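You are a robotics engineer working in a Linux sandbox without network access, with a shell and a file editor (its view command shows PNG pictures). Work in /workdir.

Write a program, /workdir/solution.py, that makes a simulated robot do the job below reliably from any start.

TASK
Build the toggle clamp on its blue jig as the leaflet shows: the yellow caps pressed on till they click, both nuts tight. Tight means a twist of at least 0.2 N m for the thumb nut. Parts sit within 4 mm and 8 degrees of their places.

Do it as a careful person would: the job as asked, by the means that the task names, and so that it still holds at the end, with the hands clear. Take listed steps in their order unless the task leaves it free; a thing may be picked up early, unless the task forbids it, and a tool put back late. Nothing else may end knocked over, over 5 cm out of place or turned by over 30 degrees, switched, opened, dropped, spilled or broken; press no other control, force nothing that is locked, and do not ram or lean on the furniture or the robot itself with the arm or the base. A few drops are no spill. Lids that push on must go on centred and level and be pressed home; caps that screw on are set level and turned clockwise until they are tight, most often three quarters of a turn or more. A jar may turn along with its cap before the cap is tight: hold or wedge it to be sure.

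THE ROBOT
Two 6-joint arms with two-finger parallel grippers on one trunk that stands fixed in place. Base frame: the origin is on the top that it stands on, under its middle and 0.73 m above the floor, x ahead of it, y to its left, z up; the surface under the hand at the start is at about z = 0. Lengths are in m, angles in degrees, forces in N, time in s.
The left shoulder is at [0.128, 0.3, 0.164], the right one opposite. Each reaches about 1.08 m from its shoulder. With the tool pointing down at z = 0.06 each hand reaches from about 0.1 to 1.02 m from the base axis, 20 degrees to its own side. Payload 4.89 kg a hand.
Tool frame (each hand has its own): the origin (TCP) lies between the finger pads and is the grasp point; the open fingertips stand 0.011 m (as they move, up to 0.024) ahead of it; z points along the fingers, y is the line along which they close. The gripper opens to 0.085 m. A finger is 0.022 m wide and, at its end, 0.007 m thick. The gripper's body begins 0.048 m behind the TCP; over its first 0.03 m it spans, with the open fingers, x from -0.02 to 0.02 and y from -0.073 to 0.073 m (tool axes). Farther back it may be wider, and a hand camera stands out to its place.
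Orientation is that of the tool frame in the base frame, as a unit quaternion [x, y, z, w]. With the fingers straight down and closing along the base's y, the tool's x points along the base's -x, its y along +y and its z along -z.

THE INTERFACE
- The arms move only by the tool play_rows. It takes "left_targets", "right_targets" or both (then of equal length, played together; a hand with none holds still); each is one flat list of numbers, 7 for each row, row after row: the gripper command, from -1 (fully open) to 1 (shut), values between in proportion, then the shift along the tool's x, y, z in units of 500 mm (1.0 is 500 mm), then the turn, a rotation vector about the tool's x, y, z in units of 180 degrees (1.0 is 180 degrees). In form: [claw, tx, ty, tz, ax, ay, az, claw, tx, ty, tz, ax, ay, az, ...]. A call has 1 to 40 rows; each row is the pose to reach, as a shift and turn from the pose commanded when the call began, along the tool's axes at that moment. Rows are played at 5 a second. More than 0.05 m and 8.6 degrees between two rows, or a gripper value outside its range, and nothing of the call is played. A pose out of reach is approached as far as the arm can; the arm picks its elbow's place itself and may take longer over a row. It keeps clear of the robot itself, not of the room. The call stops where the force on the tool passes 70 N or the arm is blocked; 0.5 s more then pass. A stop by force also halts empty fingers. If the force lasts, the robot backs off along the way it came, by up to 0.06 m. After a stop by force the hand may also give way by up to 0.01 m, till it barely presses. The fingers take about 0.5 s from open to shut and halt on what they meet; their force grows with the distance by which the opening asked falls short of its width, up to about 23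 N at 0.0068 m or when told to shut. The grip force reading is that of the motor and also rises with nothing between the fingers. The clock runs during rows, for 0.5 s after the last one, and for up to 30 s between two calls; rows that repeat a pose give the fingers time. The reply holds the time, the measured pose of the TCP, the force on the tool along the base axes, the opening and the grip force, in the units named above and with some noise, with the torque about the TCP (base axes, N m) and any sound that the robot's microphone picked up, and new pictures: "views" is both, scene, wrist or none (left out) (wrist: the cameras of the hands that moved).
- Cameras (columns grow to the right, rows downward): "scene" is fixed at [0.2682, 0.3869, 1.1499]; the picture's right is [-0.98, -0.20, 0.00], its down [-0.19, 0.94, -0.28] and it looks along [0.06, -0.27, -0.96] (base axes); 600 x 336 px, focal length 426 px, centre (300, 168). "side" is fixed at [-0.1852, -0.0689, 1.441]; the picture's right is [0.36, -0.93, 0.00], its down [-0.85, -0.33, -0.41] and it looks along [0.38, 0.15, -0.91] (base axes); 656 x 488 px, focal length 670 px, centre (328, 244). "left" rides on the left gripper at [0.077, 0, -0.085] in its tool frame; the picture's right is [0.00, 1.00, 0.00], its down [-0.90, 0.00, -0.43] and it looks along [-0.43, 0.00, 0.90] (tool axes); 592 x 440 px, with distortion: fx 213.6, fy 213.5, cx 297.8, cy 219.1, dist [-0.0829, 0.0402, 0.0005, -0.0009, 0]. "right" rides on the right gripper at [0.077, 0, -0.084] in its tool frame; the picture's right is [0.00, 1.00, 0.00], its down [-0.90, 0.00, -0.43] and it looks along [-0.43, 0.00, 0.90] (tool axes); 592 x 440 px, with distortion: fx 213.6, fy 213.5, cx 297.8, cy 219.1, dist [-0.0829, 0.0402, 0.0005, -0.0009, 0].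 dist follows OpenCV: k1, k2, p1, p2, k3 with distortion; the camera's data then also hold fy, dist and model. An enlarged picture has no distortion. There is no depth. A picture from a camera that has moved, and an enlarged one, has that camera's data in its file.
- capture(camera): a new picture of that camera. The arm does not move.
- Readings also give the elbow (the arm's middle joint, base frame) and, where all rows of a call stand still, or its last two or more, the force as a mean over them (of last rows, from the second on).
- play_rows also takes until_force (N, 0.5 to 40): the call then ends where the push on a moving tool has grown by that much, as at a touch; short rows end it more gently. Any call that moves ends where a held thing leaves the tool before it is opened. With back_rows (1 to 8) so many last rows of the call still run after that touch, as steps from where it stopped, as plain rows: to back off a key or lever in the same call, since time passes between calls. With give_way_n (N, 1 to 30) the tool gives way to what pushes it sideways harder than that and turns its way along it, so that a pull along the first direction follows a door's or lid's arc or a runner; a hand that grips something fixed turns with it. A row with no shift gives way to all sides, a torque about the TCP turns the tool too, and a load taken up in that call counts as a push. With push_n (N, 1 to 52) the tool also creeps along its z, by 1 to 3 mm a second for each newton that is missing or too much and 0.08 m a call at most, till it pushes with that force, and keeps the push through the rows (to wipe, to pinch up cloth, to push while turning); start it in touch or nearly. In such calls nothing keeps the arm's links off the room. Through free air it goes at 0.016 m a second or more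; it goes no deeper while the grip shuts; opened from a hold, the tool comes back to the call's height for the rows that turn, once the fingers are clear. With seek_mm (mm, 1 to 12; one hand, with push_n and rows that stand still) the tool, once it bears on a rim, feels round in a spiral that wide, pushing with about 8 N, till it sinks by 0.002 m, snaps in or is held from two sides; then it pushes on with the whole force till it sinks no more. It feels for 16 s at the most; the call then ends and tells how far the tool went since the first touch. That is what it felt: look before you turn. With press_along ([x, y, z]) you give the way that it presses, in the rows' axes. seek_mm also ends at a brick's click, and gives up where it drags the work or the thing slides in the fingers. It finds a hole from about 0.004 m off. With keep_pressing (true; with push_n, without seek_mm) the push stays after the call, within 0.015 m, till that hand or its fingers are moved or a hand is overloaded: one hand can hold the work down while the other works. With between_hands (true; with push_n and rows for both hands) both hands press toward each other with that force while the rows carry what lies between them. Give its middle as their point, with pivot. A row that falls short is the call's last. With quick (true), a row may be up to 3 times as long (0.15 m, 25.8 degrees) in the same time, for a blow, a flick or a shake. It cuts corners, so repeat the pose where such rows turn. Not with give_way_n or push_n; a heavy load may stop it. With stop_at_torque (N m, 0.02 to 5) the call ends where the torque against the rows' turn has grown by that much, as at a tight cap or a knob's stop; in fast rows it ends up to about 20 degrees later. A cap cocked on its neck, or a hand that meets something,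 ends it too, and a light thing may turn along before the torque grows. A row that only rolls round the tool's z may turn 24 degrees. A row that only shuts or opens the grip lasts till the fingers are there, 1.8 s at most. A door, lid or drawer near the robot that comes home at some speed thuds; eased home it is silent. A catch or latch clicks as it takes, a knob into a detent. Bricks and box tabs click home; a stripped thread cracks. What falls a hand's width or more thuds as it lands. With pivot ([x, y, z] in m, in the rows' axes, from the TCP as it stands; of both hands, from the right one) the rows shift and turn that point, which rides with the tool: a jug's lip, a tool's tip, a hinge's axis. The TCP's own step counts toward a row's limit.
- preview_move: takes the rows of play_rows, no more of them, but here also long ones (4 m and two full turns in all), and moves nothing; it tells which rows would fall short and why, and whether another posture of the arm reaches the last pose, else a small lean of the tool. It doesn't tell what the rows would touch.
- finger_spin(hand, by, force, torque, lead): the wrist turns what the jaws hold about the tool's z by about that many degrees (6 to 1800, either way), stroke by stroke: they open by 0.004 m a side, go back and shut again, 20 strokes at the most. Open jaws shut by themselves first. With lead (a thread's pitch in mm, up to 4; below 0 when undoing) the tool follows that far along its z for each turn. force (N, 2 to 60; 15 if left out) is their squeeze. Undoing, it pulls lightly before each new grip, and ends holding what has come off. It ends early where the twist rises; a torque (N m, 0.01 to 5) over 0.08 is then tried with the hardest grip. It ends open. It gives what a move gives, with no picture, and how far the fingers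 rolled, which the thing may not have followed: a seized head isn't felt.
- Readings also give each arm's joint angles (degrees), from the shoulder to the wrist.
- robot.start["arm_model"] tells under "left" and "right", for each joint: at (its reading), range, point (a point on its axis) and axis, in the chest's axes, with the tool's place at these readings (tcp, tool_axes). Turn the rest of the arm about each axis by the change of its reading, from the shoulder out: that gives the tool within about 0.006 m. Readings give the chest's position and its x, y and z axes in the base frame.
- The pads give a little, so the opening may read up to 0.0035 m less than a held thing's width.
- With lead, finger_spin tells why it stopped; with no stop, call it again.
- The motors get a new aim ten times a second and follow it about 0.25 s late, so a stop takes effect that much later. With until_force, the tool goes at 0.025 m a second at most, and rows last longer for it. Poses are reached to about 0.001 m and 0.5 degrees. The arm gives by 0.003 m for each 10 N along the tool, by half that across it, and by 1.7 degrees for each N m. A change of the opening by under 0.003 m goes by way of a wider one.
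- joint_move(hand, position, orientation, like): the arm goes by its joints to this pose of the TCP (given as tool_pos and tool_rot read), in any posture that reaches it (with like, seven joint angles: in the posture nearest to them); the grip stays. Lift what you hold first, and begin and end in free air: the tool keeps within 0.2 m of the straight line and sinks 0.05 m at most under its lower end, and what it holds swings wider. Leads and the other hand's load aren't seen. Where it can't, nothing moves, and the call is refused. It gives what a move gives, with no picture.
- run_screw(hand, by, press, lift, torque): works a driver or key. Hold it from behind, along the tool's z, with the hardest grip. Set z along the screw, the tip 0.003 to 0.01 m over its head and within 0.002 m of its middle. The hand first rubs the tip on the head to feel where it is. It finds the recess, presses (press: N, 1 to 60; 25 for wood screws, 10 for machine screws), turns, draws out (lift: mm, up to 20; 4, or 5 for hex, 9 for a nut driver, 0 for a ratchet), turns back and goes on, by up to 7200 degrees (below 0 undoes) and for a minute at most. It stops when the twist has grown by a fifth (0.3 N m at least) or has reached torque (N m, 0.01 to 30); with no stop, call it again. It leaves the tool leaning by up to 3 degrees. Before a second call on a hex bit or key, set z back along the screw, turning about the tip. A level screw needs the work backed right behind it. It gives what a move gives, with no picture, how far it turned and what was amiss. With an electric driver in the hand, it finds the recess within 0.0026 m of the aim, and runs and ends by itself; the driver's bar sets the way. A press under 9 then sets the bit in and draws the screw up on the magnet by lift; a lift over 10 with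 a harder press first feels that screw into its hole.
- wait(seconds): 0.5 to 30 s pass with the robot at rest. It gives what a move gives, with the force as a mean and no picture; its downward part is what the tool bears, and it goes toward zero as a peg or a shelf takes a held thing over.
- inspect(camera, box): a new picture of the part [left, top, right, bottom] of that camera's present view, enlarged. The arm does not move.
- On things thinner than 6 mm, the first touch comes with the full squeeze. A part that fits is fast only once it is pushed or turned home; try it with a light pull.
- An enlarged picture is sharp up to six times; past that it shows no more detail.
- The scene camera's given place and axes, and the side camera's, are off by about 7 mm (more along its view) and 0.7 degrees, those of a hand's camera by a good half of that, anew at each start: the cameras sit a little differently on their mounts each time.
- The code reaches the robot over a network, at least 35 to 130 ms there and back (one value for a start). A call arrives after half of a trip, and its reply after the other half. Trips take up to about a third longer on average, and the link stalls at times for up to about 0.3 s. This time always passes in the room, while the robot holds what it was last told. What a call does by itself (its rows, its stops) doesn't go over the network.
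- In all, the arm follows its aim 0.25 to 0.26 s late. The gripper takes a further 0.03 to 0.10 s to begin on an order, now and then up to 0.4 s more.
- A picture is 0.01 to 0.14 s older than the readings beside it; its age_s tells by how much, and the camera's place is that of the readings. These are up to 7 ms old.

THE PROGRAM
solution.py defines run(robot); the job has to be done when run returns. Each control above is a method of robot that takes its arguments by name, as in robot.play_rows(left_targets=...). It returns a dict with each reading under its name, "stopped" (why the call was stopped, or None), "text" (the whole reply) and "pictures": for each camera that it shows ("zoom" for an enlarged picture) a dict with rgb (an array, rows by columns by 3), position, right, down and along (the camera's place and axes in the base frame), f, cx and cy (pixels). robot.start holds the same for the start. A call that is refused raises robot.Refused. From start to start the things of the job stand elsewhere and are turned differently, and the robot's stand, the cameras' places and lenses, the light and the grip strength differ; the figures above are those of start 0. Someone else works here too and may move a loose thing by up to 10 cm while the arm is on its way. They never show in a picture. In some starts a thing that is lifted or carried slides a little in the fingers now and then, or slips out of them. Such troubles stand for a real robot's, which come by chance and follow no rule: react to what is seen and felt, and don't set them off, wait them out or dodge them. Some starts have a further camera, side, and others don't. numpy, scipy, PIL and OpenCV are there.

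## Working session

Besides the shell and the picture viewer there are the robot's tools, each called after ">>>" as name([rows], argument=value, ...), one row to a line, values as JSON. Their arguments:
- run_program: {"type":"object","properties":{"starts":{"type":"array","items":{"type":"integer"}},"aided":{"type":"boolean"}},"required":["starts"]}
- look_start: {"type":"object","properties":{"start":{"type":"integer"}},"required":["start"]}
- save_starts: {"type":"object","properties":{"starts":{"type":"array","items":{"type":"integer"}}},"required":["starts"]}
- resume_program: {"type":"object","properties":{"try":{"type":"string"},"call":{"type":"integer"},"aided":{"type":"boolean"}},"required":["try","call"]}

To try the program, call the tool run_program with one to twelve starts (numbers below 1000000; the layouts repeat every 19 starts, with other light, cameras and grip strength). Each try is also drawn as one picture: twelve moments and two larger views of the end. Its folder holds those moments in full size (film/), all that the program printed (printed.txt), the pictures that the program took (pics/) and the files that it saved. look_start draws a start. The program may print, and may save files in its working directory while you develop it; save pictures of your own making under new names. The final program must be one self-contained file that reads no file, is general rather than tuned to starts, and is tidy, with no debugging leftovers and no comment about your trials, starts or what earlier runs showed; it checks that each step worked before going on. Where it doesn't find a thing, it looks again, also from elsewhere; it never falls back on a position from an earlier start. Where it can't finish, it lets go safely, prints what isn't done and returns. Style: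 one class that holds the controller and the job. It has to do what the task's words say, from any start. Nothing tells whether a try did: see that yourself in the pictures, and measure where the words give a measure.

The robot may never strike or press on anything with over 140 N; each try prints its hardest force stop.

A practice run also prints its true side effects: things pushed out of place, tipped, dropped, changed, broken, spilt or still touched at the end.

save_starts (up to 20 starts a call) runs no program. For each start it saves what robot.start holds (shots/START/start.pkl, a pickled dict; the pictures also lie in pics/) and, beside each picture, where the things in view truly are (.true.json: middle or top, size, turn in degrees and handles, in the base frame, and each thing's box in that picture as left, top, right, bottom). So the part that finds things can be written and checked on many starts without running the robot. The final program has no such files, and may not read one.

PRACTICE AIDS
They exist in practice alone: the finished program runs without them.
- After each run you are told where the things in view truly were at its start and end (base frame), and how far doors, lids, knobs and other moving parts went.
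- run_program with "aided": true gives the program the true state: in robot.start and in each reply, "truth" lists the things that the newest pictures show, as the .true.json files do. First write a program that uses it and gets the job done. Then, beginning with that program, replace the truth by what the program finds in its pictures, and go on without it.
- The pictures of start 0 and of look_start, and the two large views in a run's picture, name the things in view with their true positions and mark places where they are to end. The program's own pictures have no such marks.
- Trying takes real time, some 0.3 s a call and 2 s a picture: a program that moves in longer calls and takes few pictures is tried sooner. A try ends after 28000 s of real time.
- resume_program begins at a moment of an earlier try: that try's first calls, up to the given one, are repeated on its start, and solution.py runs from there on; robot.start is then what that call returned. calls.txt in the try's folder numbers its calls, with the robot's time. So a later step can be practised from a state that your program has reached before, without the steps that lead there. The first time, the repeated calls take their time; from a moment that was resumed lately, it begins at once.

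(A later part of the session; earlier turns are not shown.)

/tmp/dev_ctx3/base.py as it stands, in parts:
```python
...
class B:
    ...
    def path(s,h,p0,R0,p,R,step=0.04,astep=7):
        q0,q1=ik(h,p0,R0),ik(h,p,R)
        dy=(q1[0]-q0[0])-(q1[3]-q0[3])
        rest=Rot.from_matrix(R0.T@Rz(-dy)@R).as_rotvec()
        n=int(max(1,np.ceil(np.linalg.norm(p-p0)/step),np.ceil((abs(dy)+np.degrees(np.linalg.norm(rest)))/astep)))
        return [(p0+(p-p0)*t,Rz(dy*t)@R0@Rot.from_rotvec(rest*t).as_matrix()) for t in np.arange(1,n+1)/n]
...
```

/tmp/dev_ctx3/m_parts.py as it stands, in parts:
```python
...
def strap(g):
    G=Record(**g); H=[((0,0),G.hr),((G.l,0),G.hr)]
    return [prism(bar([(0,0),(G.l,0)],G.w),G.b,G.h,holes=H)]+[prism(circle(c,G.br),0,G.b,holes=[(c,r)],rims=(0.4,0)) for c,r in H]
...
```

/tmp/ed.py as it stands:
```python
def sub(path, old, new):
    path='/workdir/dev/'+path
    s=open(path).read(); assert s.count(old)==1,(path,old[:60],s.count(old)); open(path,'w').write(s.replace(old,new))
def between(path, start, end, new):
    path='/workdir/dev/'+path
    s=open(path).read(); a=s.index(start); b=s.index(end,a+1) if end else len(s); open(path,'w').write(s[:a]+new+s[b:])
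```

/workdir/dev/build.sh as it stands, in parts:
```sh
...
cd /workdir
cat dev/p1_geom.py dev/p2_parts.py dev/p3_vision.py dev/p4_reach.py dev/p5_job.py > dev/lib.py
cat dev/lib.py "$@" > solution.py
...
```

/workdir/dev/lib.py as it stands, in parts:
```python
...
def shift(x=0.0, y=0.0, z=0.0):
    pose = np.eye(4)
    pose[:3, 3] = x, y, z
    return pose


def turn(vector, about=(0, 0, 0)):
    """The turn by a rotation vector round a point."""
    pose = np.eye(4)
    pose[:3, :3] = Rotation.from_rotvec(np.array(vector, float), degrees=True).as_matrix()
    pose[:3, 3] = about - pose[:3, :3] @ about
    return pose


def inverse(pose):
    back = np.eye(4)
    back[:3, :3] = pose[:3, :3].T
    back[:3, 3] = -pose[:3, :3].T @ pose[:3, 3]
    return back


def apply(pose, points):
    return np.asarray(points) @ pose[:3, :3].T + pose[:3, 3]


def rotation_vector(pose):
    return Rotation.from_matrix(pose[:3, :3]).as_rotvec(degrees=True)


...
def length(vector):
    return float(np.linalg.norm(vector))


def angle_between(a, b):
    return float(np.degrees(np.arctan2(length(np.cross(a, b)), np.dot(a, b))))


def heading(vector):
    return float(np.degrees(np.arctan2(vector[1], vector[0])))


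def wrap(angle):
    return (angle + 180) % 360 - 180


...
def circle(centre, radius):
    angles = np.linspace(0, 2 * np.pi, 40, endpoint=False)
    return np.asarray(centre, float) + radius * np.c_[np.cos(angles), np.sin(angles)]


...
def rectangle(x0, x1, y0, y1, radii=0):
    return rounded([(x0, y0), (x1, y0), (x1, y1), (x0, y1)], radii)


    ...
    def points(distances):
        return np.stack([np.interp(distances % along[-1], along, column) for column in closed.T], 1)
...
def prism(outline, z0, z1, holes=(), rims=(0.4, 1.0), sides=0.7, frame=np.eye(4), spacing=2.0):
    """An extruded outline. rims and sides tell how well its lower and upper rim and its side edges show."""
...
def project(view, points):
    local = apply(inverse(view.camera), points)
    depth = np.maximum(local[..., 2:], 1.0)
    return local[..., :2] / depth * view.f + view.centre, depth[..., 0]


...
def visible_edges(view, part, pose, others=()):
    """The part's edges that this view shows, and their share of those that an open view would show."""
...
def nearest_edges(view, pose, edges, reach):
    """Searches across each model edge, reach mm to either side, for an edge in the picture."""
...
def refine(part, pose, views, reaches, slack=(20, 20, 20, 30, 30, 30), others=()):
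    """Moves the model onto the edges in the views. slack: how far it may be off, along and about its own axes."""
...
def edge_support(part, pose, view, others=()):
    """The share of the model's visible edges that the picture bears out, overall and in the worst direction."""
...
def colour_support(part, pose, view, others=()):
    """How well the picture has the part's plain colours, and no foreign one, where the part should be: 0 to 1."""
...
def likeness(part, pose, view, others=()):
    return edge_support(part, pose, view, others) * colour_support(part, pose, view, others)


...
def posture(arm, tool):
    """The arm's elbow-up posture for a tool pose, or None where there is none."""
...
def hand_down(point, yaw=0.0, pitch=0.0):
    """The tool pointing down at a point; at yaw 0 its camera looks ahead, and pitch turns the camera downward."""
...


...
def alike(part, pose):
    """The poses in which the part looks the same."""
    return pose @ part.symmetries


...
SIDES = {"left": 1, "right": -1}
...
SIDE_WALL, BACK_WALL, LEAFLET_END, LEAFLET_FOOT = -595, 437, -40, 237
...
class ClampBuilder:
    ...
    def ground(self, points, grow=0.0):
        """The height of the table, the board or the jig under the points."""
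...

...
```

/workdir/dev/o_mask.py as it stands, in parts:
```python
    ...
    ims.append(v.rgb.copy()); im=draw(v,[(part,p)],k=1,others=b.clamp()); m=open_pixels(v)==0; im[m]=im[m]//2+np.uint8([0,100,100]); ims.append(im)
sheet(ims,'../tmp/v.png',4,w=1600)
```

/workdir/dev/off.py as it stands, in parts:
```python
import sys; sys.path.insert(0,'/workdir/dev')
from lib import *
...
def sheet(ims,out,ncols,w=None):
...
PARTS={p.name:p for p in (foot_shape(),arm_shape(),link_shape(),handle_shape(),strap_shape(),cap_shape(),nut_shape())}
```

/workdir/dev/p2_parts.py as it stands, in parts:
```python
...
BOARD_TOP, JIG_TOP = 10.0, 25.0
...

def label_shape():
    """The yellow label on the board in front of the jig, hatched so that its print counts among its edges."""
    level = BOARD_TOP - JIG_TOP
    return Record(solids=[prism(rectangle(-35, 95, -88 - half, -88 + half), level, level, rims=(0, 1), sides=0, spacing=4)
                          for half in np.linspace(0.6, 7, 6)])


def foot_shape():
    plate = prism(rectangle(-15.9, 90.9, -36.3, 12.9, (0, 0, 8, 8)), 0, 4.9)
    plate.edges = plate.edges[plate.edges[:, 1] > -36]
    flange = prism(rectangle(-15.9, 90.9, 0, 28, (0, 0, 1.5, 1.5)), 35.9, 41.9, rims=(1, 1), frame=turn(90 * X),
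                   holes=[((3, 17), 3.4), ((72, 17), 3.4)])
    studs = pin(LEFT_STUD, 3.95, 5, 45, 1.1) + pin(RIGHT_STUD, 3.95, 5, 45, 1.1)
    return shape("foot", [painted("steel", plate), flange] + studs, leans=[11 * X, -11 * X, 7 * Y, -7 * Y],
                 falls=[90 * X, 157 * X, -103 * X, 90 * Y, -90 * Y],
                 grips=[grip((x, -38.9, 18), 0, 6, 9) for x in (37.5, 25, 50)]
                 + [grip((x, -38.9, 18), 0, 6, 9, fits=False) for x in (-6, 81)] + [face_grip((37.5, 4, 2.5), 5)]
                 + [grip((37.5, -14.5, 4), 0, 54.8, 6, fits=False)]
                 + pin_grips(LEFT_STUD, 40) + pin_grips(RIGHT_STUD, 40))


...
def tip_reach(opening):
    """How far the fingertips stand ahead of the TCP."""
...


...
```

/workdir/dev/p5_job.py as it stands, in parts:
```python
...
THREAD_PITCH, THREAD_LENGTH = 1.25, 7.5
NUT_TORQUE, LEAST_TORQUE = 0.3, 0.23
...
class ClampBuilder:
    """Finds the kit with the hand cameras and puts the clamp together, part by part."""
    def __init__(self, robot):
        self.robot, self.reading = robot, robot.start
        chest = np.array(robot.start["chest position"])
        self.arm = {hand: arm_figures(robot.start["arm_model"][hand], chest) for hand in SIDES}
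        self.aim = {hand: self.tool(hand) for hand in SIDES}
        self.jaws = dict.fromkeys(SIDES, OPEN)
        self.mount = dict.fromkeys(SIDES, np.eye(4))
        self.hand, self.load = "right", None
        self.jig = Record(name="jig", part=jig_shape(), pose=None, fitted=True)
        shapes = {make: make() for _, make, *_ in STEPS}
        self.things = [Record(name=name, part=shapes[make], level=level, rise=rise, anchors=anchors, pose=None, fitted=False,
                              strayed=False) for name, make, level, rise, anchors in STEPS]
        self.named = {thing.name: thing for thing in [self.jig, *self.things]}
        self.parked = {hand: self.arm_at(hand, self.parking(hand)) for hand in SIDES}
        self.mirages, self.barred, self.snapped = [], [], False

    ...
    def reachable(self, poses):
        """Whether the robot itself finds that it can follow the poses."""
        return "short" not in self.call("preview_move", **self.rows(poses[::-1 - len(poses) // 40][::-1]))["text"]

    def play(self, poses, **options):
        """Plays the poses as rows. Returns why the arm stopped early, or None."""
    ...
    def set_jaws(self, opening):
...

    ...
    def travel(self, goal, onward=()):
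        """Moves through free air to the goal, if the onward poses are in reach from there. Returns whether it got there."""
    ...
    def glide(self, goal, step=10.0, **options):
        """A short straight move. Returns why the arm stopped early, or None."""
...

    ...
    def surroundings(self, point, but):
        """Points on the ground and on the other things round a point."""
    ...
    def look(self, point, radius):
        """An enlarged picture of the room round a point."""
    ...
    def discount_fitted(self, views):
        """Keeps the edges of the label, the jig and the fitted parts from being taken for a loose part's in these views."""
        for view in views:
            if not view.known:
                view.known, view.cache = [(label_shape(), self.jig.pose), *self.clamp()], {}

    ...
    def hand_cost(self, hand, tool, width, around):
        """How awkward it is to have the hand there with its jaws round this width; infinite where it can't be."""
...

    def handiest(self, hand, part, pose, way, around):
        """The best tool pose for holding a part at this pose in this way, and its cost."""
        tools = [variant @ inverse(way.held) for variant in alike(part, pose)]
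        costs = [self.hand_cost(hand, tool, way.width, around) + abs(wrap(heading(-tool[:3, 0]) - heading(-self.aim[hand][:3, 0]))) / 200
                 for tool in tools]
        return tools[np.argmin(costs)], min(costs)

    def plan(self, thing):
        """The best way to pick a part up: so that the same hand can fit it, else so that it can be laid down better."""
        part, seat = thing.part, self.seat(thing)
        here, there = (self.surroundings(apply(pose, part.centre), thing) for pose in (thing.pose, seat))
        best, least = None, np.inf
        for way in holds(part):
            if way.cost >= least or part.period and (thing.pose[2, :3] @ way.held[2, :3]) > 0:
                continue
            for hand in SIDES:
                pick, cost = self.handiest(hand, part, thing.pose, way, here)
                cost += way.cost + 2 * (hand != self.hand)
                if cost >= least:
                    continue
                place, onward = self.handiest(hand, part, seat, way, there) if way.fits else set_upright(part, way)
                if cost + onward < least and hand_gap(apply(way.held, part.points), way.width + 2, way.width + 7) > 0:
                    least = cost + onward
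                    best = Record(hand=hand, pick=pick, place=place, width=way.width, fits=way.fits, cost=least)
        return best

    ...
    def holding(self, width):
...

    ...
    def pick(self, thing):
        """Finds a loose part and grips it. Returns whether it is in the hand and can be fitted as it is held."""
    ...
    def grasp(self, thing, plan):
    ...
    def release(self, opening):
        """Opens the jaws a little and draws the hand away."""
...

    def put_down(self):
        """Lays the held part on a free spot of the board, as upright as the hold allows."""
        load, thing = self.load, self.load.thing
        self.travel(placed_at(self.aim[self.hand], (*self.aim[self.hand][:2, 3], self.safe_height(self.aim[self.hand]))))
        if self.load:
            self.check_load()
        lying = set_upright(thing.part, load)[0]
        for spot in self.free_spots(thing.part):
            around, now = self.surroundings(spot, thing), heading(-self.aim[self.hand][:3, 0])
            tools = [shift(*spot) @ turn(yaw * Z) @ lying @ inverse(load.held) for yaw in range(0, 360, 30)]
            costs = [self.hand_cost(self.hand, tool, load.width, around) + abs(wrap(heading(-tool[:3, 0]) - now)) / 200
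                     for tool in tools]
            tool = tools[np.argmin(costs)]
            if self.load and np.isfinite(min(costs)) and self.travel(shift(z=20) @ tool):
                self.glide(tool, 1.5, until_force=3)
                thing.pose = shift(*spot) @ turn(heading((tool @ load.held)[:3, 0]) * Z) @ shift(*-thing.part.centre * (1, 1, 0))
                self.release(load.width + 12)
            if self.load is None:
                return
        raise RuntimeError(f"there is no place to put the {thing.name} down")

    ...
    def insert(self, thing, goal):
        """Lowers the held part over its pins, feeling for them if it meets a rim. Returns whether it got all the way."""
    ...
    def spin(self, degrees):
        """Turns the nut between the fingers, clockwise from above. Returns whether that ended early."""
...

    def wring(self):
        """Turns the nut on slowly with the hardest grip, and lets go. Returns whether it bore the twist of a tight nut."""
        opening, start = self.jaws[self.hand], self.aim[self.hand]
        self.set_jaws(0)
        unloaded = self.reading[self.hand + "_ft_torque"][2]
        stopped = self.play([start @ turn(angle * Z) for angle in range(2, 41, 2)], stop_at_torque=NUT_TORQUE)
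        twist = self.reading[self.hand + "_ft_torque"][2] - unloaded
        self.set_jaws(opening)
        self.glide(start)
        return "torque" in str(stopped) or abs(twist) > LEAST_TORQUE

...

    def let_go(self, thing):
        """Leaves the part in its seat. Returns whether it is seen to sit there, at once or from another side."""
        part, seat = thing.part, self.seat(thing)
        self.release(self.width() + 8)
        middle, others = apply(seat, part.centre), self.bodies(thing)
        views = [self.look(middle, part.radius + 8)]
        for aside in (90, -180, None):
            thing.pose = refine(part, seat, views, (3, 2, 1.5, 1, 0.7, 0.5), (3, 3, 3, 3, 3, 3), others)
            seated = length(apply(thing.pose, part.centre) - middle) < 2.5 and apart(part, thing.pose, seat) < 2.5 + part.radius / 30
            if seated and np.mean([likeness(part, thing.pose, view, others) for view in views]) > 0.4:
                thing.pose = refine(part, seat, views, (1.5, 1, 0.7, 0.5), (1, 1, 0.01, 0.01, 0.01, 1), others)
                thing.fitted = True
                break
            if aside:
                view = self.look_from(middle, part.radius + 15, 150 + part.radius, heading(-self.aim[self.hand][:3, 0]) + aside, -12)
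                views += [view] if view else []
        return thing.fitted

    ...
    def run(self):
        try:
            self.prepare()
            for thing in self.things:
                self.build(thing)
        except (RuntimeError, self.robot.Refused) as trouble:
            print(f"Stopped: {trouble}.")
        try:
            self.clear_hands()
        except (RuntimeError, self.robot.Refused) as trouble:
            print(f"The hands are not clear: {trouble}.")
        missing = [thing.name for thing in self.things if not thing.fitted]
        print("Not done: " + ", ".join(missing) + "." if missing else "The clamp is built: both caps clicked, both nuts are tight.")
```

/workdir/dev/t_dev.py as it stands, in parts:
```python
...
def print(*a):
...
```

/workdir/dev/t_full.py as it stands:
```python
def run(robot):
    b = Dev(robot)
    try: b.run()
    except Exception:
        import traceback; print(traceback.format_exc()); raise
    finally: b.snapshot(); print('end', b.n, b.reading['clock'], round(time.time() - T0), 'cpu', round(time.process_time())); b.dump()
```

```bash
cd /workdir/dev; cat > /tmp/e.py <<'E'
import sys; sys.path.insert(0,'/workdir/dev')
from ed import *
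between('p2_parts.py','def label_shape','def foot_shape','''def labels_shape():
    """The yellow labels on the board and on the jig, hatched so that their print counts among their edges."""
    return Record(solids=[prism(rectangle(x0, x1, y - half, y + half), z, z, rims=(0, 1), sides=0, spacing=4)
                          for x0, x1, y, z, widest in ((-35, 95, -88, BOARD_TOP - JIG_TOP, 7), (-25, 45, 115, 0.3, 6))
                          for half in np.linspace(0.6, widest, 6)])


''')
sub('p5_job.py','''[(label_shape(), self.jig.pose)''','''[(labels_shape(), self.jig.pose)''')
sub('p5_job.py','''edges of the label, the jig''','''edges of the labels, the jig''')
sub('p5_job.py','''        """Whether the robot itself finds that it can follow the poses."""
''','''        """Whether the robot itself finds that it can follow the poses. Rows can't express a full turn, so it asks up to there."""
        turned = np.cumsum([length(rotation_vector(inverse(a) @ b)) for a, b in zip([self.aim[self.hand], *poses], poses)])
        poses = poses[:np.searchsorted(turned, 330)]
''')
between('p5_job.py','    def handiest','    def plan','''    def wrist_cost(self, hand, tool):
        """A small cost for rolling the wrist from where it is now."""
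        now, then = (posture(self.arm[hand], pose) for pose in (self.aim[hand], tool))
        return abs(then.roll - now.roll) / 200 if now and then else 0.0

    def best_tool(self, hand, tools, width, around):
        """The handiest of these tool poses, and its cost."""
        costs = [self.hand_cost(hand, tool, width, around) for tool in tools]
        costs = [cost + self.wrist_cost(hand, tool) if cost < np.inf else cost for cost, tool in zip(costs, tools)]
        return tools[np.argmin(costs)], min(costs)

    def handiest(self, hand, part, pose, way, around):
        """The best tool pose for holding a part at this pose in this way, and its cost."""
        if part.period == 0:
            # Grips on a round part are set level, and square to the edges that it may lie against.
            level = np.cross(Z, pose[:3, 2]) if abs(pose[2, 2]) < 0.97 else self.jig.pose[:3, 0]
            pose = pose @ turn(heading(level @ pose[:3, :3]) * Z)
        return self.best_tool(hand, [variant @ inverse(way.held) for variant in alike(part, pose)], way.width, around)

''')
sub('p5_job.py','''            around, now = self.surroundings(spot, thing), heading(-self.aim[self.hand][:3, 0])
            tools = [shift(*spot) @ turn(yaw * Z) @ lying @ inverse(load.held) for yaw in range(0, 360, 30)]
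            costs = [self.hand_cost(self.hand, tool, load.width, around) + abs(wrap(heading(-tool[:3, 0]) - now)) / 200
                     for tool in tools]
            tool = tools[np.argmin(costs)]
            if self.load and np.isfinite(min(costs)) and self.travel(shift(z=20) @ tool):''','''            tools = [shift(*spot) @ turn(yaw * Z) @ lying @ inverse(load.held) for yaw in range(0, 360, 30)]
            tool, cost = self.best_tool(self.hand, tools, load.width, self.surroundings(spot, thing))
            if self.load and cost < np.inf and self.travel(shift(z=20) @ tool):''')
between('p5_job.py','    def wring','    def let_go','''    def twist(self):
        return self.reading[self.hand + "_ft_torque"][2]

    def wring(self):
        """Turns the nut on slowly with the hardest grip, and lets go. Returns whether it bore the twist of a tight nut."""
        opening, start, before = self.jaws[self.hand], self.aim[self.hand], self.twist()
        self.set_jaws(0)
        stopped = self.play([start @ turn(angle * Z) for angle in range(2, 41, 2)], stop_at_torque=NUT_TORQUE)
        loaded = self.twist()
        self.set_jaws(opening)
        self.glide(start)
        return "torque" in str(stopped) or abs(loaded - (before + self.twist()) / 2) > LEAST_TORQUE

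    def screw_on(self, thing):
        """Runs the nut down its stud till it is tight on the strap. A nut that won't go down is taken off again."""
        part, seat, load, height = thing.part, self.seat(thing), self.load, THREAD_LENGTH
        self.load = None
        for degrees in [360] + [900] * 8:
            stiff = self.spin(degrees)
            expected = max(0, height - THREAD_PITCH * self.reading["fingers rolled"] / 360)
            view = self.look(apply(seat, part.centre), 30)
            fits = [refine(part, shift(z=z) @ seat, [view], (2, 1.5, 1, 0.7, 0.5), (0.4, 0.4, 5, 0.5, 0.5, 1))
                    for z in (expected, (expected + height) / 2, height)]
            thing.pose = max(fits, key=lambda pose: likeness(part, pose, view))
            height = thing.pose[2, 3] - seat[2, 3]
            if likeness(part, thing.pose, view) < 0.4 or height > expected + 3 or stiff and height > 2:
                return self.take_off(load)
            grip = (*thing.pose[:2, 3], thing.pose[2, 3] + 6.5 + tip_reach(load.width))
            self.glide(hand_down(grip, heading(-self.aim[self.hand][:3, 0])))
            if height < 2 and (stiff or expected == 0) and self.wring():
                break
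        else:
            if height > 2:
                return self.take_off(load)
            self.slack.append(thing.name)
        self.release(load.width + 10)
        thing.fitted = True
        return True

    def take_off(self, load):
        """Unscrews a nut that went on badly, and holds it again."""
        for _ in range(5):
            self.spin(-900)
            if self.holding(load.width):
                self.load, self.jaws[self.hand], load.thing.pose = load, 0, None
                return False
        self.release(load.width + 10)
        raise RuntimeError(f"the {load.thing.name} could be neither tightened nor taken off")

''')
sub('p5_job.py','''self.mirages, self.barred, self.snapped = [], [], False''','''self.mirages, self.barred, self.slack, self.snapped = [], [], [], False''')
sub('p5_job.py','''        missing = [thing.name for thing in self.things if not thing.fitted]
''','''        missing = [thing.name for thing in self.things if not thing.fitted] + [f"tightening the {name}" for name in self.slack]
''')
E
python3 /tmp/e.py; ./build.sh dev/t_dev.py dev/t_full.py; cat > o_np.py <<'E'
from off import *
d=load('../runs/022_start48/views.pkl'); b=ClampBuilder(Record(start={**pickle.load(open('../shots/10/start.pkl','rb')),**d['start']}))
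for i in (40,41,42,44):
    v=d['views'][i]
    for n,t in b.named.items(): t.pose=v.state[n]
    t=b.named['right cap']; t.pose=v.fits[-1][1]
    t0=time.time(); p=b.plan(t); print(round(time.time()-t0,1), p and (p.hand,p.width,p.cost,angle_between(p.pick[:3,2],-Z),heading(-p.pick[:3,0]),p.fits,apply(inverse(p.pick)@t.pose,t.part.centre)))
E
OMP_NUM_THREADS=1 python3 o_np.py
```

```text
0.8 ('left', 16, np.float64(8.33135296332253), 0.1919149752190905, -90.04168519958614, True, array([ 6.93, -0.04, 19.55]))
1.0 ('left', 16, np.float64(8.329594178658336), 0.17556553997064636, -90.04158989501803, True, array([ 6.91,  0.04, 19.55]))
0.8 ('left', 16, np.float64(8.33633107118719), 0.2436961745111452, -90.04138926190913, True, array([ 6.91,  0.04, 19.55]))
0.9 ('left', 16, np.float64(8.334567168576537), 0.2260122587654903, -90.04144330940419, True, array([ 6.91,  0.04, 19.55]))
```

```bash
cd /workdir/dev; ls ../tmp/stock*.pkl | wc -l; cat > o_mc.py <<'E'
from off import *
cv2.setNumThreads(1); rng=np.random.default_rng(int(sys.argv[1]))
for s in list(range(19))*2:
    poses,jig=pickle.load(open(f'../tmp/stock{s}.pkl','rb')); b=ClampBuilder(Record(start=pickle.load(open(f'../shots/{s}/start.pkl','rb')))); b.jig.pose=jig
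    for t in b.things: t.pose=poses[t.name]
    for t in b.things:
        keep=t.pose; part=t.part; c=apply(keep,part.centre)
        for _ in range(50):
            a=rng.uniform(0,2*np.pi); p=shift(*(c[:2]+rng.uniform(60,100)*np.array([np.cos(a),np.sin(a)])))@turn((heading(keep[:3,0])+rng.uniform(-15,15))*Z)@shift(*-part.centre)
            pts=apply(p,part.points[::5]); g=b.ground(pts); x,y,_=apply(inverse(jig),pts).T
            if g.max()!=g.min() or g.max()==JIG_TOP or ((x<LEAFLET_END+10)&(y>LEAFLET_FOOT-10)).any() or y.max()>BACK_WALL-20 or x.min()<SIDE_WALL+20 or pts[:,0].min()<90: continue
            if min(cdist(pts[:,:2],[b.arm[h].base[:2]]).min() for h in SIDES)<85: continue
            if min(cdist(pts[:,:2],apply(o.pose,o.part.points[::5])[:,:2]).min() for o in b.things if o is not t)<10: continue
            break
        else: continue
        t.pose=shift(z=g.max()-pts[:,2].min())@p
        for o in b.things:
            if o is t: break
            if not hasattr(o,'home'): o.home=o.pose; o.pose=b.seat(o); o.fitted=True
        t0=time.time(); pl=b.plan(t); cc=apply(t.pose,part.centre)
        print(s,t.name,cc.round(),apply(inverse(jig),cc)[:2].round(),'NONE' if pl is None else f'{pl.hand} fits={pl.fits} {pl.cost:.0f}',f'{time.time()-t0:.0f}s',flush=True)
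        t.pose=keep
E
cp lib.py /tmp/old/lib.py; sed 's#\.\./#/workdir/#g' o_mc.py > /tmp/old/o_mc.py; cd /tmp/old; (OMP_NUM_THREADS=1 nice -n 19 python3 o_mc.py 0 > /workdir/tmp/mc.txt 2>&1 &); sleep 20; cat /workdir/tmp/mc.txt
```

```text
19
0 foot [389. 343.  32.] [-243.   76.] right fits=True 0 1s
0 arm [602.  89.  15.] [ 11. 289.] right fits=False 24 4s
0 link [192. 486.  15.] [-386. -121.] right fits=False 20 2s
0 handle [ 370. -237.   15.] [337.  57.] right fits=True 4 0s
0 left cap [105.  63.   6.] [  37. -207.] right fits=True 13 2s
0 right cap [250. 260.  16.] [-160.  -63.] right fits=True 3 1s
0 strap [621.  67.   8.] [ 33. 308.] right fits=True 9 1s
0 left nut [ 329. -133.   17.] [233.  16.] right fits=True 2 0s
0 right nut [ 159. -155.    7.] [ 255. -153.] right fits=True 2 0s
1 foot [159. 215.  22.] [-115. -154.] left fits=True 6 1s
1 arm [394. 369.  25.] [-269.   81.] right fits=True 0 1s
1 link [377. 264.  25.] [-164.   64.] right fits=True 7 1s
1 handle [ 595. -273.    5.] [373. 282.] right fits=True 3 0s
1 left cap [551.  62.   6.] [ 38. 238.] right fits=True 7 1s
1 right cap [ 339. -197.   16.] [297.  26.] right fits=True 3 1s
```

>>> run_program(starts=[40,41,42,45,55,56])

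```text
start 40: the program ran to its end; ended at 873 s after 329 calls; force stops 0; side effects: none; picture: runs/023_start40/film.png
truly, at the start (base frame, m): clamp foot middle [0.213, 0.332, 0.032], turned 79.0 degrees; clamp arm middle [0.434, 0.263, 0.025], turned -116.0 degrees; short link middle [0.2, 0.013, 0.015], turned -10.0 degrees; clamp handle middle [0.517, -0.317, 0.017], turned -150.0 degrees; cover strap middle [0.259, -0.367, 0.018], turned -166.0 degrees; pivot cap middle [0.385, -0.395, 0.016], turned 61.0 degrees; pivot cap middle [0.14, -0.043, 0.006], turned 70.0 degrees; thumb nut middle [0.34, -0.291, 0.017], turned -80.0 degrees; thumb nut middle [0.48, -0.084, 0.017], turned 171.0 degrees; toggle clamp leaflet middle [0.645, 0.31, 0.133], turned -90.0 degrees; toggle clamp kit board middle [0.373, -0.03, 0.006], turned -90.0 degrees; clamp jig middle [0.35, -0.03, 0.025], turned -90.0 degrees
truly, at the end (base frame, m): clamp foot middle [0.299, -0.037, 0.047], turned -91.0 degrees; clamp arm middle [0.35, 0.037, 0.045], turned -90.0 degrees; short link middle [0.334, -0.069, 0.045], turned -90.0 degrees; clamp handle middle [0.388, -0.084, 0.047], turned -90.0 degrees; cover strap middle [0.314, -0.038, 0.05], turned 89.0 degrees; pivot cap middle [0.355, -0.062, 0.059], turned 135.0 degrees; pivot cap middle [0.344, -0.022, 0.059], turned 31.0 degrees; thumb nut middle [0.313, -0.075, 0.066], turned -100.0 degrees; thumb nut middle [0.314, 0.0, 0.066], turned 120.0 degrees

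start 41: the program ran to its end; ended at 752 s after 281 calls; force stops 0; side effects: none; picture: runs/023_start41/film.png
truly, at the start (base frame, m): clamp foot middle [0.231, 0.335, 0.032], turned -152.0 degrees; clamp arm middle [0.386, 0.23, 0.025], turned -168.0 degrees; short link middle [0.338, 0.33, 0.025], turned 119.0 degrees; clamp handle middle [0.489, -0.261, 0.017], turned -130.0 degrees; cover strap middle [0.468, -0.085, 0.014], turned 14.0 degrees; pivot cap middle [0.22, -0.243, 0.016], turned 60.0 degrees; pivot cap middle [0.322, -0.32, 0.016], turned -23.0 degrees; thumb nut middle [0.187, -0.143, 0.017], turned 156.0 degrees; thumb nut middle [0.233, -0.333, 0.017], turned -104.0 degrees; toggle clamp leaflet middle [0.6, 0.359, 0.133], turned -89.0 degrees; toggle clamp kit board middle [0.323, 0.02, 0.006], turned -90.0 degrees; clamp jig middle [0.3, 0.02, 0.025], turned -90.0 degrees
truly, at the end (base frame, m): clamp foot middle [0.249, 0.013, 0.047], turned -91.0 degrees; clamp arm middle [0.3, 0.087, 0.045], turned -90.0 degrees; short link middle [0.284, -0.019, 0.045], turned -90.0 degrees; clamp handle middle [0.338, -0.034, 0.047], turned -90.0 degrees; cover strap middle [0.263, 0.012, 0.05], turned 89.0 degrees; pivot cap middle [0.294, 0.028, 0.059], turned 92.0 degrees; pivot cap middle [0.305, -0.012, 0.059], turned -7.0 degrees; thumb nut middle [0.264, 0.05, 0.066], turned 126.0 degrees; thumb nut middle [0.263, -0.025, 0.066], turned -88.0 degrees

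start 42: the program ran to its end; ended at 819 s after 303 calls; force stops 0; side effects: none; picture: runs/023_start42/film.png
truly, at the start (base frame, m): clamp foot middle [0.306, 0.233, 0.032], turned 63.0 degrees; clamp arm middle [0.443, 0.284, 0.025], turned -121.0 degrees; short link middle [0.182, 0.235, 0.015], turned -47.0 degrees; clamp handle middle [0.572, -0.322, 0.012], turned -155.0 degrees; cover strap middle [0.172, -0.168, 0.008], turned 57.0 degrees; pivot cap middle [0.493, -0.107, 0.016], turned 8.0 degrees; pivot cap middle [0.157, -0.002, 0.006], turned 16.0 degrees; thumb nut middle [0.177, -0.059, 0.007], turned 17.0 degrees; thumb nut middle [0.224, -0.282, 0.017], turned 101.0 degrees; toggle clamp leaflet middle [0.645, 0.31, 0.133], turned -90.0 degrees; clamp jig middle [0.35, -0.03, 0.025], turned -90.0 degrees; toggle clamp kit board middle [0.373, -0.03, 0.006], turned -90.0 degrees
truly, at the end (base frame, m): clamp foot middle [0.298, -0.037, 0.047], turned -90.0 degrees; clamp arm middle [0.35, 0.037, 0.045], turned -90.0 degrees; short link middle [0.334, -0.068, 0.045], turned -90.0 degrees; clamp handle middle [0.388, -0.083, 0.047], turned -89.0 degrees; cover strap middle [0.313, -0.037, 0.05], turned 90.0 degrees; pivot cap middle [0.343, -0.022, 0.059], turned 32.0 degrees; pivot cap middle [0.355, -0.062, 0.059], turned -15.0 degrees; thumb nut middle [0.313, -0.075, 0.066], turned 1.0 degrees; thumb nut middle [0.313, 0.0, 0.066], turned 109.0 degrees

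start 45: the program ran to its end; ended at 747 s after 281 calls; force stops 0; side effects: none; picture: runs/023_start45/film.png
truly, at the start (base frame, m): clamp foot middle [0.223, 0.361, 0.032], turned 79.0 degrees; clamp arm middle [0.405, 0.314, 0.025], turned -66.0 degrees; short link middle [0.191, 0.007, 0.015], turned -14.0 degrees; clamp handle middle [0.55, -0.263, 0.014], turned -6.0 degrees; cover strap middle [0.537, -0.088, 0.014], turned 140.0 degrees; pivot cap middle [0.159, -0.158, 0.006], turned -25.0 degrees; pivot cap middle [0.162, 0.067, 0.006], turned -120.0 degrees; thumb nut middle [0.397, -0.32, 0.017], turned 0.0 degrees; thumb nut middle [0.26, -0.152, 0.017], turned 13.0 degrees; toggle clamp leaflet middle [0.65, 0.363, 0.133], turned -91.0 degrees; toggle clamp kit board middle [0.373, 0.02, 0.006], turned -90.0 degrees; clamp jig middle [0.35, 0.02, 0.025], turned -90.0 degrees
truly, at the end (base frame, m): clamp foot middle [0.299, 0.012, 0.047], turned -90.0 degrees; clamp arm middle [0.35, 0.087, 0.045], turned -90.0 degrees; short link middle [0.334, -0.019, 0.045], turned -90.0 degrees; clamp handle middle [0.388, -0.034, 0.047], turned -89.0 degrees; cover strap middle [0.313, 0.012, 0.05], turned -90.0 degrees; pivot cap middle [0.343, 0.028, 0.059], turned -22.0 degrees; pivot cap middle [0.355, -0.012, 0.059], turned -158.0 degrees; thumb nut middle [0.313, -0.025, 0.066], turned 50.0 degrees; thumb nut middle [0.313, 0.05, 0.066], turned -17.0 degrees

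start 55: the program ran to its end; ended at 842 s after 315 calls; force stops 0; side effects: none; picture: runs/023_start55/film.png
truly, at the start (base frame, m): clamp foot middle [0.293, 0.245, 0.032], turned 0.0 degrees; clamp arm middle [0.533, -0.015, 0.025], turned 116.0 degrees; short link middle [0.17, -0.019, 0.015], turned -122.0 degrees; clamp handle middle [0.505, -0.304, 0.017], turned 103.0 degrees; cover strap middle [0.175, -0.208, 0.008], turned 89.0 degrees; pivot cap middle [0.244, -0.197, 0.016], turned 61.0 degrees; pivot cap middle [0.506, -0.147, 0.016], turned 128.0 degrees; thumb nut middle [0.187, -0.365, 0.007], turned 3.0 degrees; thumb nut middle [0.319, -0.27, 0.017], turned 158.0 degrees; toggle clamp leaflet middle [0.645, 0.31, 0.133], turned -90.0 degrees; toggle clamp kit board middle [0.373, -0.03, 0.006], turned -90.0 degrees; clamp jig middle [0.351, -0.03, 0.025], turned -90.0 degrees
truly, at the end (base frame, m): clamp foot middle [0.299, -0.037, 0.047], turned -91.0 degrees; clamp arm middle [0.35, 0.037, 0.045], turned -90.0 degrees; short link middle [0.334, -0.068, 0.045], turned -90.0 degrees; clamp handle middle [0.388, -0.084, 0.047], turned -90.0 degrees; cover strap middle [0.313, -0.037, 0.05], turned -91.0 degrees; pivot cap middle [0.344, -0.022, 0.059], turned 92.0 degrees; pivot cap middle [0.355, -0.062, 0.059], turned 134.0 degrees; thumb nut middle [0.313, -0.075, 0.066], turned -20.0 degrees; thumb nut middle [0.314, 0.0, 0.066], turned 133.0 degrees

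start 56: the program ran to its end; ended at 757 s after 274 calls; force stops 0; side effects: none; picture: runs/023_start56/film.png
truly, at the start (base frame, m): clamp foot middle [0.227, 0.316, 0.032], turned 116.0 degrees; clamp arm middle [0.365, 0.204, 0.025], turned -60.0 degrees; short link middle [0.164, 0.029, 0.015], turned -118.0 degrees; clamp handle middle [0.481, -0.294, 0.017], turned -90.0 degrees; cover strap middle [0.237, -0.409, 0.014], turned -76.0 degrees; pivot cap middle [0.288, -0.279, 0.016], turned -140.0 degrees; pivot cap middle [0.23, -0.209, 0.016], turned 23.0 degrees; thumb nut middle [0.237, -0.283, 0.017], turned -54.0 degrees; thumb nut middle [0.186, -0.166, 0.007], turned -15.0 degrees; clamp jig middle [0.351, -0.03, 0.025], turned -90.0 degrees; toggle clamp kit board middle [0.373, -0.03, 0.006], turned -90.0 degrees; toggle clamp leaflet middle [0.645, 0.31, 0.133], turned -90.0 degrees
truly, at the end (base frame, m): clamp foot middle [0.299, -0.037, 0.047], turned -90.0 degrees; clamp arm middle [0.35, 0.037, 0.045], turned -90.0 degrees; short link middle [0.335, -0.068, 0.045], turned -90.0 degrees; clamp handle middle [0.389, -0.083, 0.047], turned -88.0 degrees; cover strap middle [0.313, -0.037, 0.05], turned 90.0 degrees; pivot cap middle [0.343, -0.022, 0.059], turned -98.0 degrees; pivot cap middle [0.355, -0.062, 0.059], turned 27.0 degrees; thumb nut middle [0.313, 0.0, 0.066], turned -46.0 degrees; thumb nut middle [0.313, -0.075, 0.066], turned -43.0 degrees
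```

```bash
cd /workdir; cat > dev/odd <<'E'
#!/bin/sh
# odd RUN START... : only the unusual lines of the logs
r=$1; shift
for s in "$@"; do echo "=== $s  snaps $(grep -c 'heard: snap' /workdir/runs/${r}_start$s/log.txt) wrings $(grep -c 'wring True' /workdir/runs/${r}_start$s/log.txt)"
sed 's/  */ /g; s/\[ /[/g; s/\.0\b//g' /workdir/runs/${r}_start$s/log.txt | grep -v "^stock foot\|^\[.*==\|grasp.*fits True.*True$\|spin [0-9]* False\|spin 900 True [0-9][0-9]\? \|^ None\|^ stopped in\|heard: snap\|SEEK\|torque grew\|wring True\|screwed.*True\|insert.*True\|verified v[0-9]*+0.*True\|load v.* True 0.[6-9]\|fit v.*\(pick\|examine\).* 0\.[6-9][0-9] \[[^]]*\] \[\|^The clamp is built" | sed 's/STOP play_rows stopped in //; s/; the commanded.*//' | cut -c1-140; done
E
chmod +x dev/odd; dev/odd 023 40 41 42 45 55 56; wc -l tmp/mc.txt; grep -c "fits=False" tmp/mc.txt; grep "NONE\|Error" tmp/mc.txt
```

```text
=== 40  snaps 2 wrings 2
 [108] grasp link right fits False cost 17 yaw -40 lean 0 w 7.6 True
 [110] row 5 (right hand): the held thing left the tool
 [110] LOST link [197.1 34.9 124.3] [200.3 12.8 15. ] y-9.9 t0.2
 [110] PUT DOWN link [200.3 12.8 15. ] y-9.9 t0.2
 [114] fit v26 examine link 1 [202.6 16.1 16.2] y-1.9 t9.4 0.17 [0.17] [-0.12 -0.11 0.99]
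 [121] grasp link right fits False cost 17 yaw -146 lean 0 w 7.8 True
 [130] PUT DOWN link [283. 189.9 25.3] y-30 t0
 NOT AS HELD [-1.47 0.17 16.96] 0.7640450147115952
 [220] PUT DOWN right cap [343.3 -220. 16.2] y-150 t0
 [246] fit v50 examine strap 1 [259.8 -369.7 19.7] y14.3 t19.2 0.54 [0.55] [0.02 -0.33 0.94]
end 329 873 1741 cpu 212
=== 41  snaps 2 wrings 2
 [79] row 3 (right hand): it sank and bears again, or is held from two sides
 [196] fit v39 examine strap 1 [468.6 -87.3 15.3] y13.7 t21.3 0.58 [0.58] [-0.12 -0.34 0.93]
end 281 751.7 1446 cpu 100
=== 42  snaps 3 wrings 2
 [82] fit v19 examine arm 1 [443.2 284.5 24.6] y-121.3 t1 0.58 [0.6] [-0.01 -0.01 1. ]
 [82] fit v19 examine arm 13 [443.2 284.5 24.6] y-121.3 t1 0.58 [0.6] [-0.01 -0.01 1. ]
 [87] fit v20 examine arm 1 [443.4 284.6 24.8] y-121.1 t0.1 0.59 [0.57 0.62] [0. -0. 1.]
 [87] fit v20 examine arm 25 [443.4 284.6 24.8] y-121.1 t0.1 0.59 [0.58 0.62] [-0. -0. 1.]
 [114] grasp link left fits False cost 19.3 yaw 132 lean 15 w 7.5 True
 [123] PUT DOWN link [283.9 250.4 25.3] y-30 t0
 [203] row 3 (right hand): it sank and bears again, or is held from two sides
end 303 819.4 1594 cpu 155
=== 45  snaps 2 wrings 2
 [67] row 9 (right hand): the held thing left the tool
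 [67] LOST foot [263.1 294.4 104.3] [240.8 285. 33.2] y113.5 t0.8
 [100] fit v23 pick arm 1 [405.3 313.9 25. ] y-66 t0.8 0.57 [0.54 0.65] [-0.01 -0.01 1. ]
end 281 747.2 1451 cpu 103
=== 55  snaps 2 wrings 2
 [191] travel failed right [174.6 -203.43 85.99] -90 [185.6 -205.8 145.7] prev(row 37: the arm would meet the robot's body; short by 0.006 m
 [196] travel failed right [174.6 -203.43 85.99] 90 [173.2 -201. 85.1] prev(row 21: the arm would meet the robot's body; short by 0.005 m an
 [247] wring False
 [268] grasp right nut left fits False cost 21.8 yaw -180 lean 30 w 24.4 True
 [277] PUT DOWN right nut [283.4 -340. 17. ] y0 t0
end 315 841.8 1532 cpu 135
=== 56  snaps 2 wrings 2
 [78] fit v19 examine arm 1 [365.1 204.6 24.4] y-60.4 t0.3 0.58 [0.58] [-0.01 -0. 1. ]
 [78] fit v19 examine arm 13 [365.1 204.6 24.4] y-60.4 t0.3 0.58 [0.58] [-0.01 -0. 1. ]
 [81] fit v20 examine arm 1 [365.1 204.9 24.4] y-60.2 t0.4 0.52 [0.56 0.55] [-0. -0.01 1. ]
 [81] fit v20 examine arm 25 [365.1 204.9 24.4] y-60.2 t0.4 0.52 [0.56 0.55] [-0. -0.01 1. ]
 [84] fit v21 pick arm 1 [365.2 204.8 24.5] y-60.2 t0.4 0.53 [0.57 0.53 0.56] [-0. -0.01 1. ]
end 274 757.1 1520 cpu 142
342 tmp/mc.txt
31
3 handle [ 518. -333.    5.] [384. 253.] NONE 1s
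10 right nut [ 129. -343.    7.] [ 393. -134.] NONE 4s
12 right cap [ 163. -447.    6.] [ 398. -149.] NONE 2s
0 handle [ 453. -196.   15.] [296. 140.] NONE 2s
2 handle [ 571. -263.    5.] [263. 257.] NONE 2s
11 strap [ 167. -368.    8.] [ 368. -146.] NONE 3s
14 strap [629.   3.   8.] [ -2. 316.] NONE 4s
```

```bash
cd /workdir; sed -n '/== left cap/,/== strap/p' runs/023_start42/log.txt | cut -c1-260; sed -n '/== left nut/,/== right nut/p' runs/023_start55/log.txt | grep -v STOP | cut -c1-120 | tail -18; cd dev; cat > o_e.py <<'E'
# o_e.py RUN idx,idx : which edges of the logged fit are borne out (green) or not (red)
from off import *
d=load(f'../runs/{sys.argv[1]}/views.pkl'); ims=[]
for i in map(int,sys.argv[2].split(',')):
    v=d['views'][i]; n,p=v.fits[-1]; part=PARTS[n.split()[-1]]; e=visible_edges(v,part,p)[0]; f=nearest_edges(v,p,e,0.6)
    borne=np.exp(-0.5*(f.offset/max(0.3,0.6*f.pixel))**2)*f.contrast**2/(f.contrast**2+9)
    im=cv2.resize((255*(v.rgb/255.)**0.6).astype(np.uint8),None,fx=2,fy=2,interpolation=cv2.INTER_CUBIC)
    for q,b,w in zip(project(v,f.points)[0],borne,f.weight): cv2.circle(im,tuple(((q+0.5)*2*16).astype(int).tolist()),int(10+18*w),(int(255*(1-b)),int(255*b),0),-1,cv2.LINE_AA,4)
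    print(i,edge_support(part,p,v),colour_support(part,p,v),np.average(borne,weights=f.weight)); P=project(v,f.points)[0]*2; lo=np.maximum(P.min(0)-30,0).astype(int); hi=(P.max(0)+30).astype(int); ims.append(im[lo[1]:hi[1],lo[0]:hi[0]])
sheet(ims,'../tmp/v.png',len(ims))
E
OMP_NUM_THREADS=1 python3 o_e.py 023_start56 19,20,21
```

```text
[166] t=324.0 real=658 == left cap
   [169] fit v35 examine left cap 1 [ 492.7 -107.1   15.7] y6.1 t0.4 0.91 [0.91] [-0.01  0.    1.  ]
   [172] fit v36 pick left cap 1 [ 492.8 -107.1   15.5] y6.5 t0.1 0.87 [0.88 0.9 ] [-0. -0.  1.]
   [176] grasp left cap right fits True cost 3.4 yaw -120 lean 0 w 15.8 True
   [179] load v37 True 0.81 [ 0.07 -0.02  0.19] [-0.28 -0.01  0.16] w 15.8
   [181] insert left cap True calls 1 [0.14 0.65 0.7 ] [-0.6, -1.3, 1.0]
   [182] SOUND heard: snap
   [186] verified v38+0 left cap True apart 0.8 [0.92] [ 0.48  0.62 -0.  ]
[186] t=355.7 real=708 == right cap
   [190] fit v39 examine right cap 1 [157.1  -2.3   5.6] y-4.4 t0.2 0.89 [0.89] [-0. -0.  1.]
   [193] fit v40 pick right cap 1 [157.   -2.2   5.7] y0.1 t0.5 0.85 [0.86 0.87] [-0.01  0.    1.  ]
   [197] grasp right cap right fits True cost 6.1 yaw 120 lean 1 w 15.4 True
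   [200] load v41 True 0.86 [ 0.13  0.01 -0.08] [0.29 0.64 0.06] w 15.4
   [203] SEEK ht tool went since the first touch: [0.0008, 0.0006, -0.0008] | chest position: [-0.0, -0.0, 0.1639] | chest axes: [[1.0, 0.0, 0.0], [0.0, 1.0, 0.0], [0.0, 0.0, 1.0]] | heard: snap | stopped in row 3 (right hand): it sank and bears again, or is h
   [203] STOP play_rows stopped in row 3 (right hand): it sank and bears again, or is held from two sides; the commanded pose is now t
   [203] SOUND heard: snap
   [204] insert right cap True calls 3 [ 0.78  1.09 -0.  ] [-1.3, -1.0, 5.9]
   [208] verified v42+0 right cap True apart 0.9 [0.92] [ 0.64  0.04 -0.  ]
[208] t=398.6 real=780 == strap
   [232] load v46 True 0.85 [-0.62 -0.06  0.95] [-0.16 -0.47 -0.04] w 25.6
   [234] insert left nut True calls 1 [1.03 0.04 7.06] [-1.4, 0.4, 0.5]
   [235] spin 360 False 360.0 [314.   -0.3  92.6] w 38.3
   [238] spin 900 False 900.0 [314.3  -0.8  91.3] w 38.3
   [241] spin 900 False 900.0 [313.8   0.2  87.9] w 38.3
       None [-0.1, 0.0, 0.01] [-0.1, -3.1, 1.2] 178.5 25.3
       None [-0.05, 0.01, 0.02] [2.9, 3.5, -0.4] 141.1 24.5
       None [0.02, -0.01, -0.01] [-0.7, 0.5, -0.3] 141.1 38.5
       None [-0.01, 0.02, 0.01] [1.0, -0.1, -0.9] -178.9 38.5
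   [247] wring False
   [248] spin 900 True 1.0 [312.9  -0.4  88.4] w 37.8
       None [0.0, -0.01, 0.01] [0.2, -0.3, 0.4] -10.8 24.400000000000002
       stopped in row 3 (left hand): the torque grew by the amount asked; the commanded pose is now the measured one [-0
       None [-0.01, 0.02, -0.01] [0.0, -0.4, 0.5] -13.0 37.8
       None [-0.04, 0.02, 0.03] [-0.1, -0.5, 0.5] -10.7 37.8
   [254] wring True
   [257] screwed left nut True [ 0.27 -0.32  0.26]
[257] t=608.0 real=1134 == right nut
19 0.5842200963482209 1.0 0.6396172199598341
20 0.5539798510457776 1.0 0.6479502621835707
21 0.562031185992918 1.0 0.6539096157486938
```

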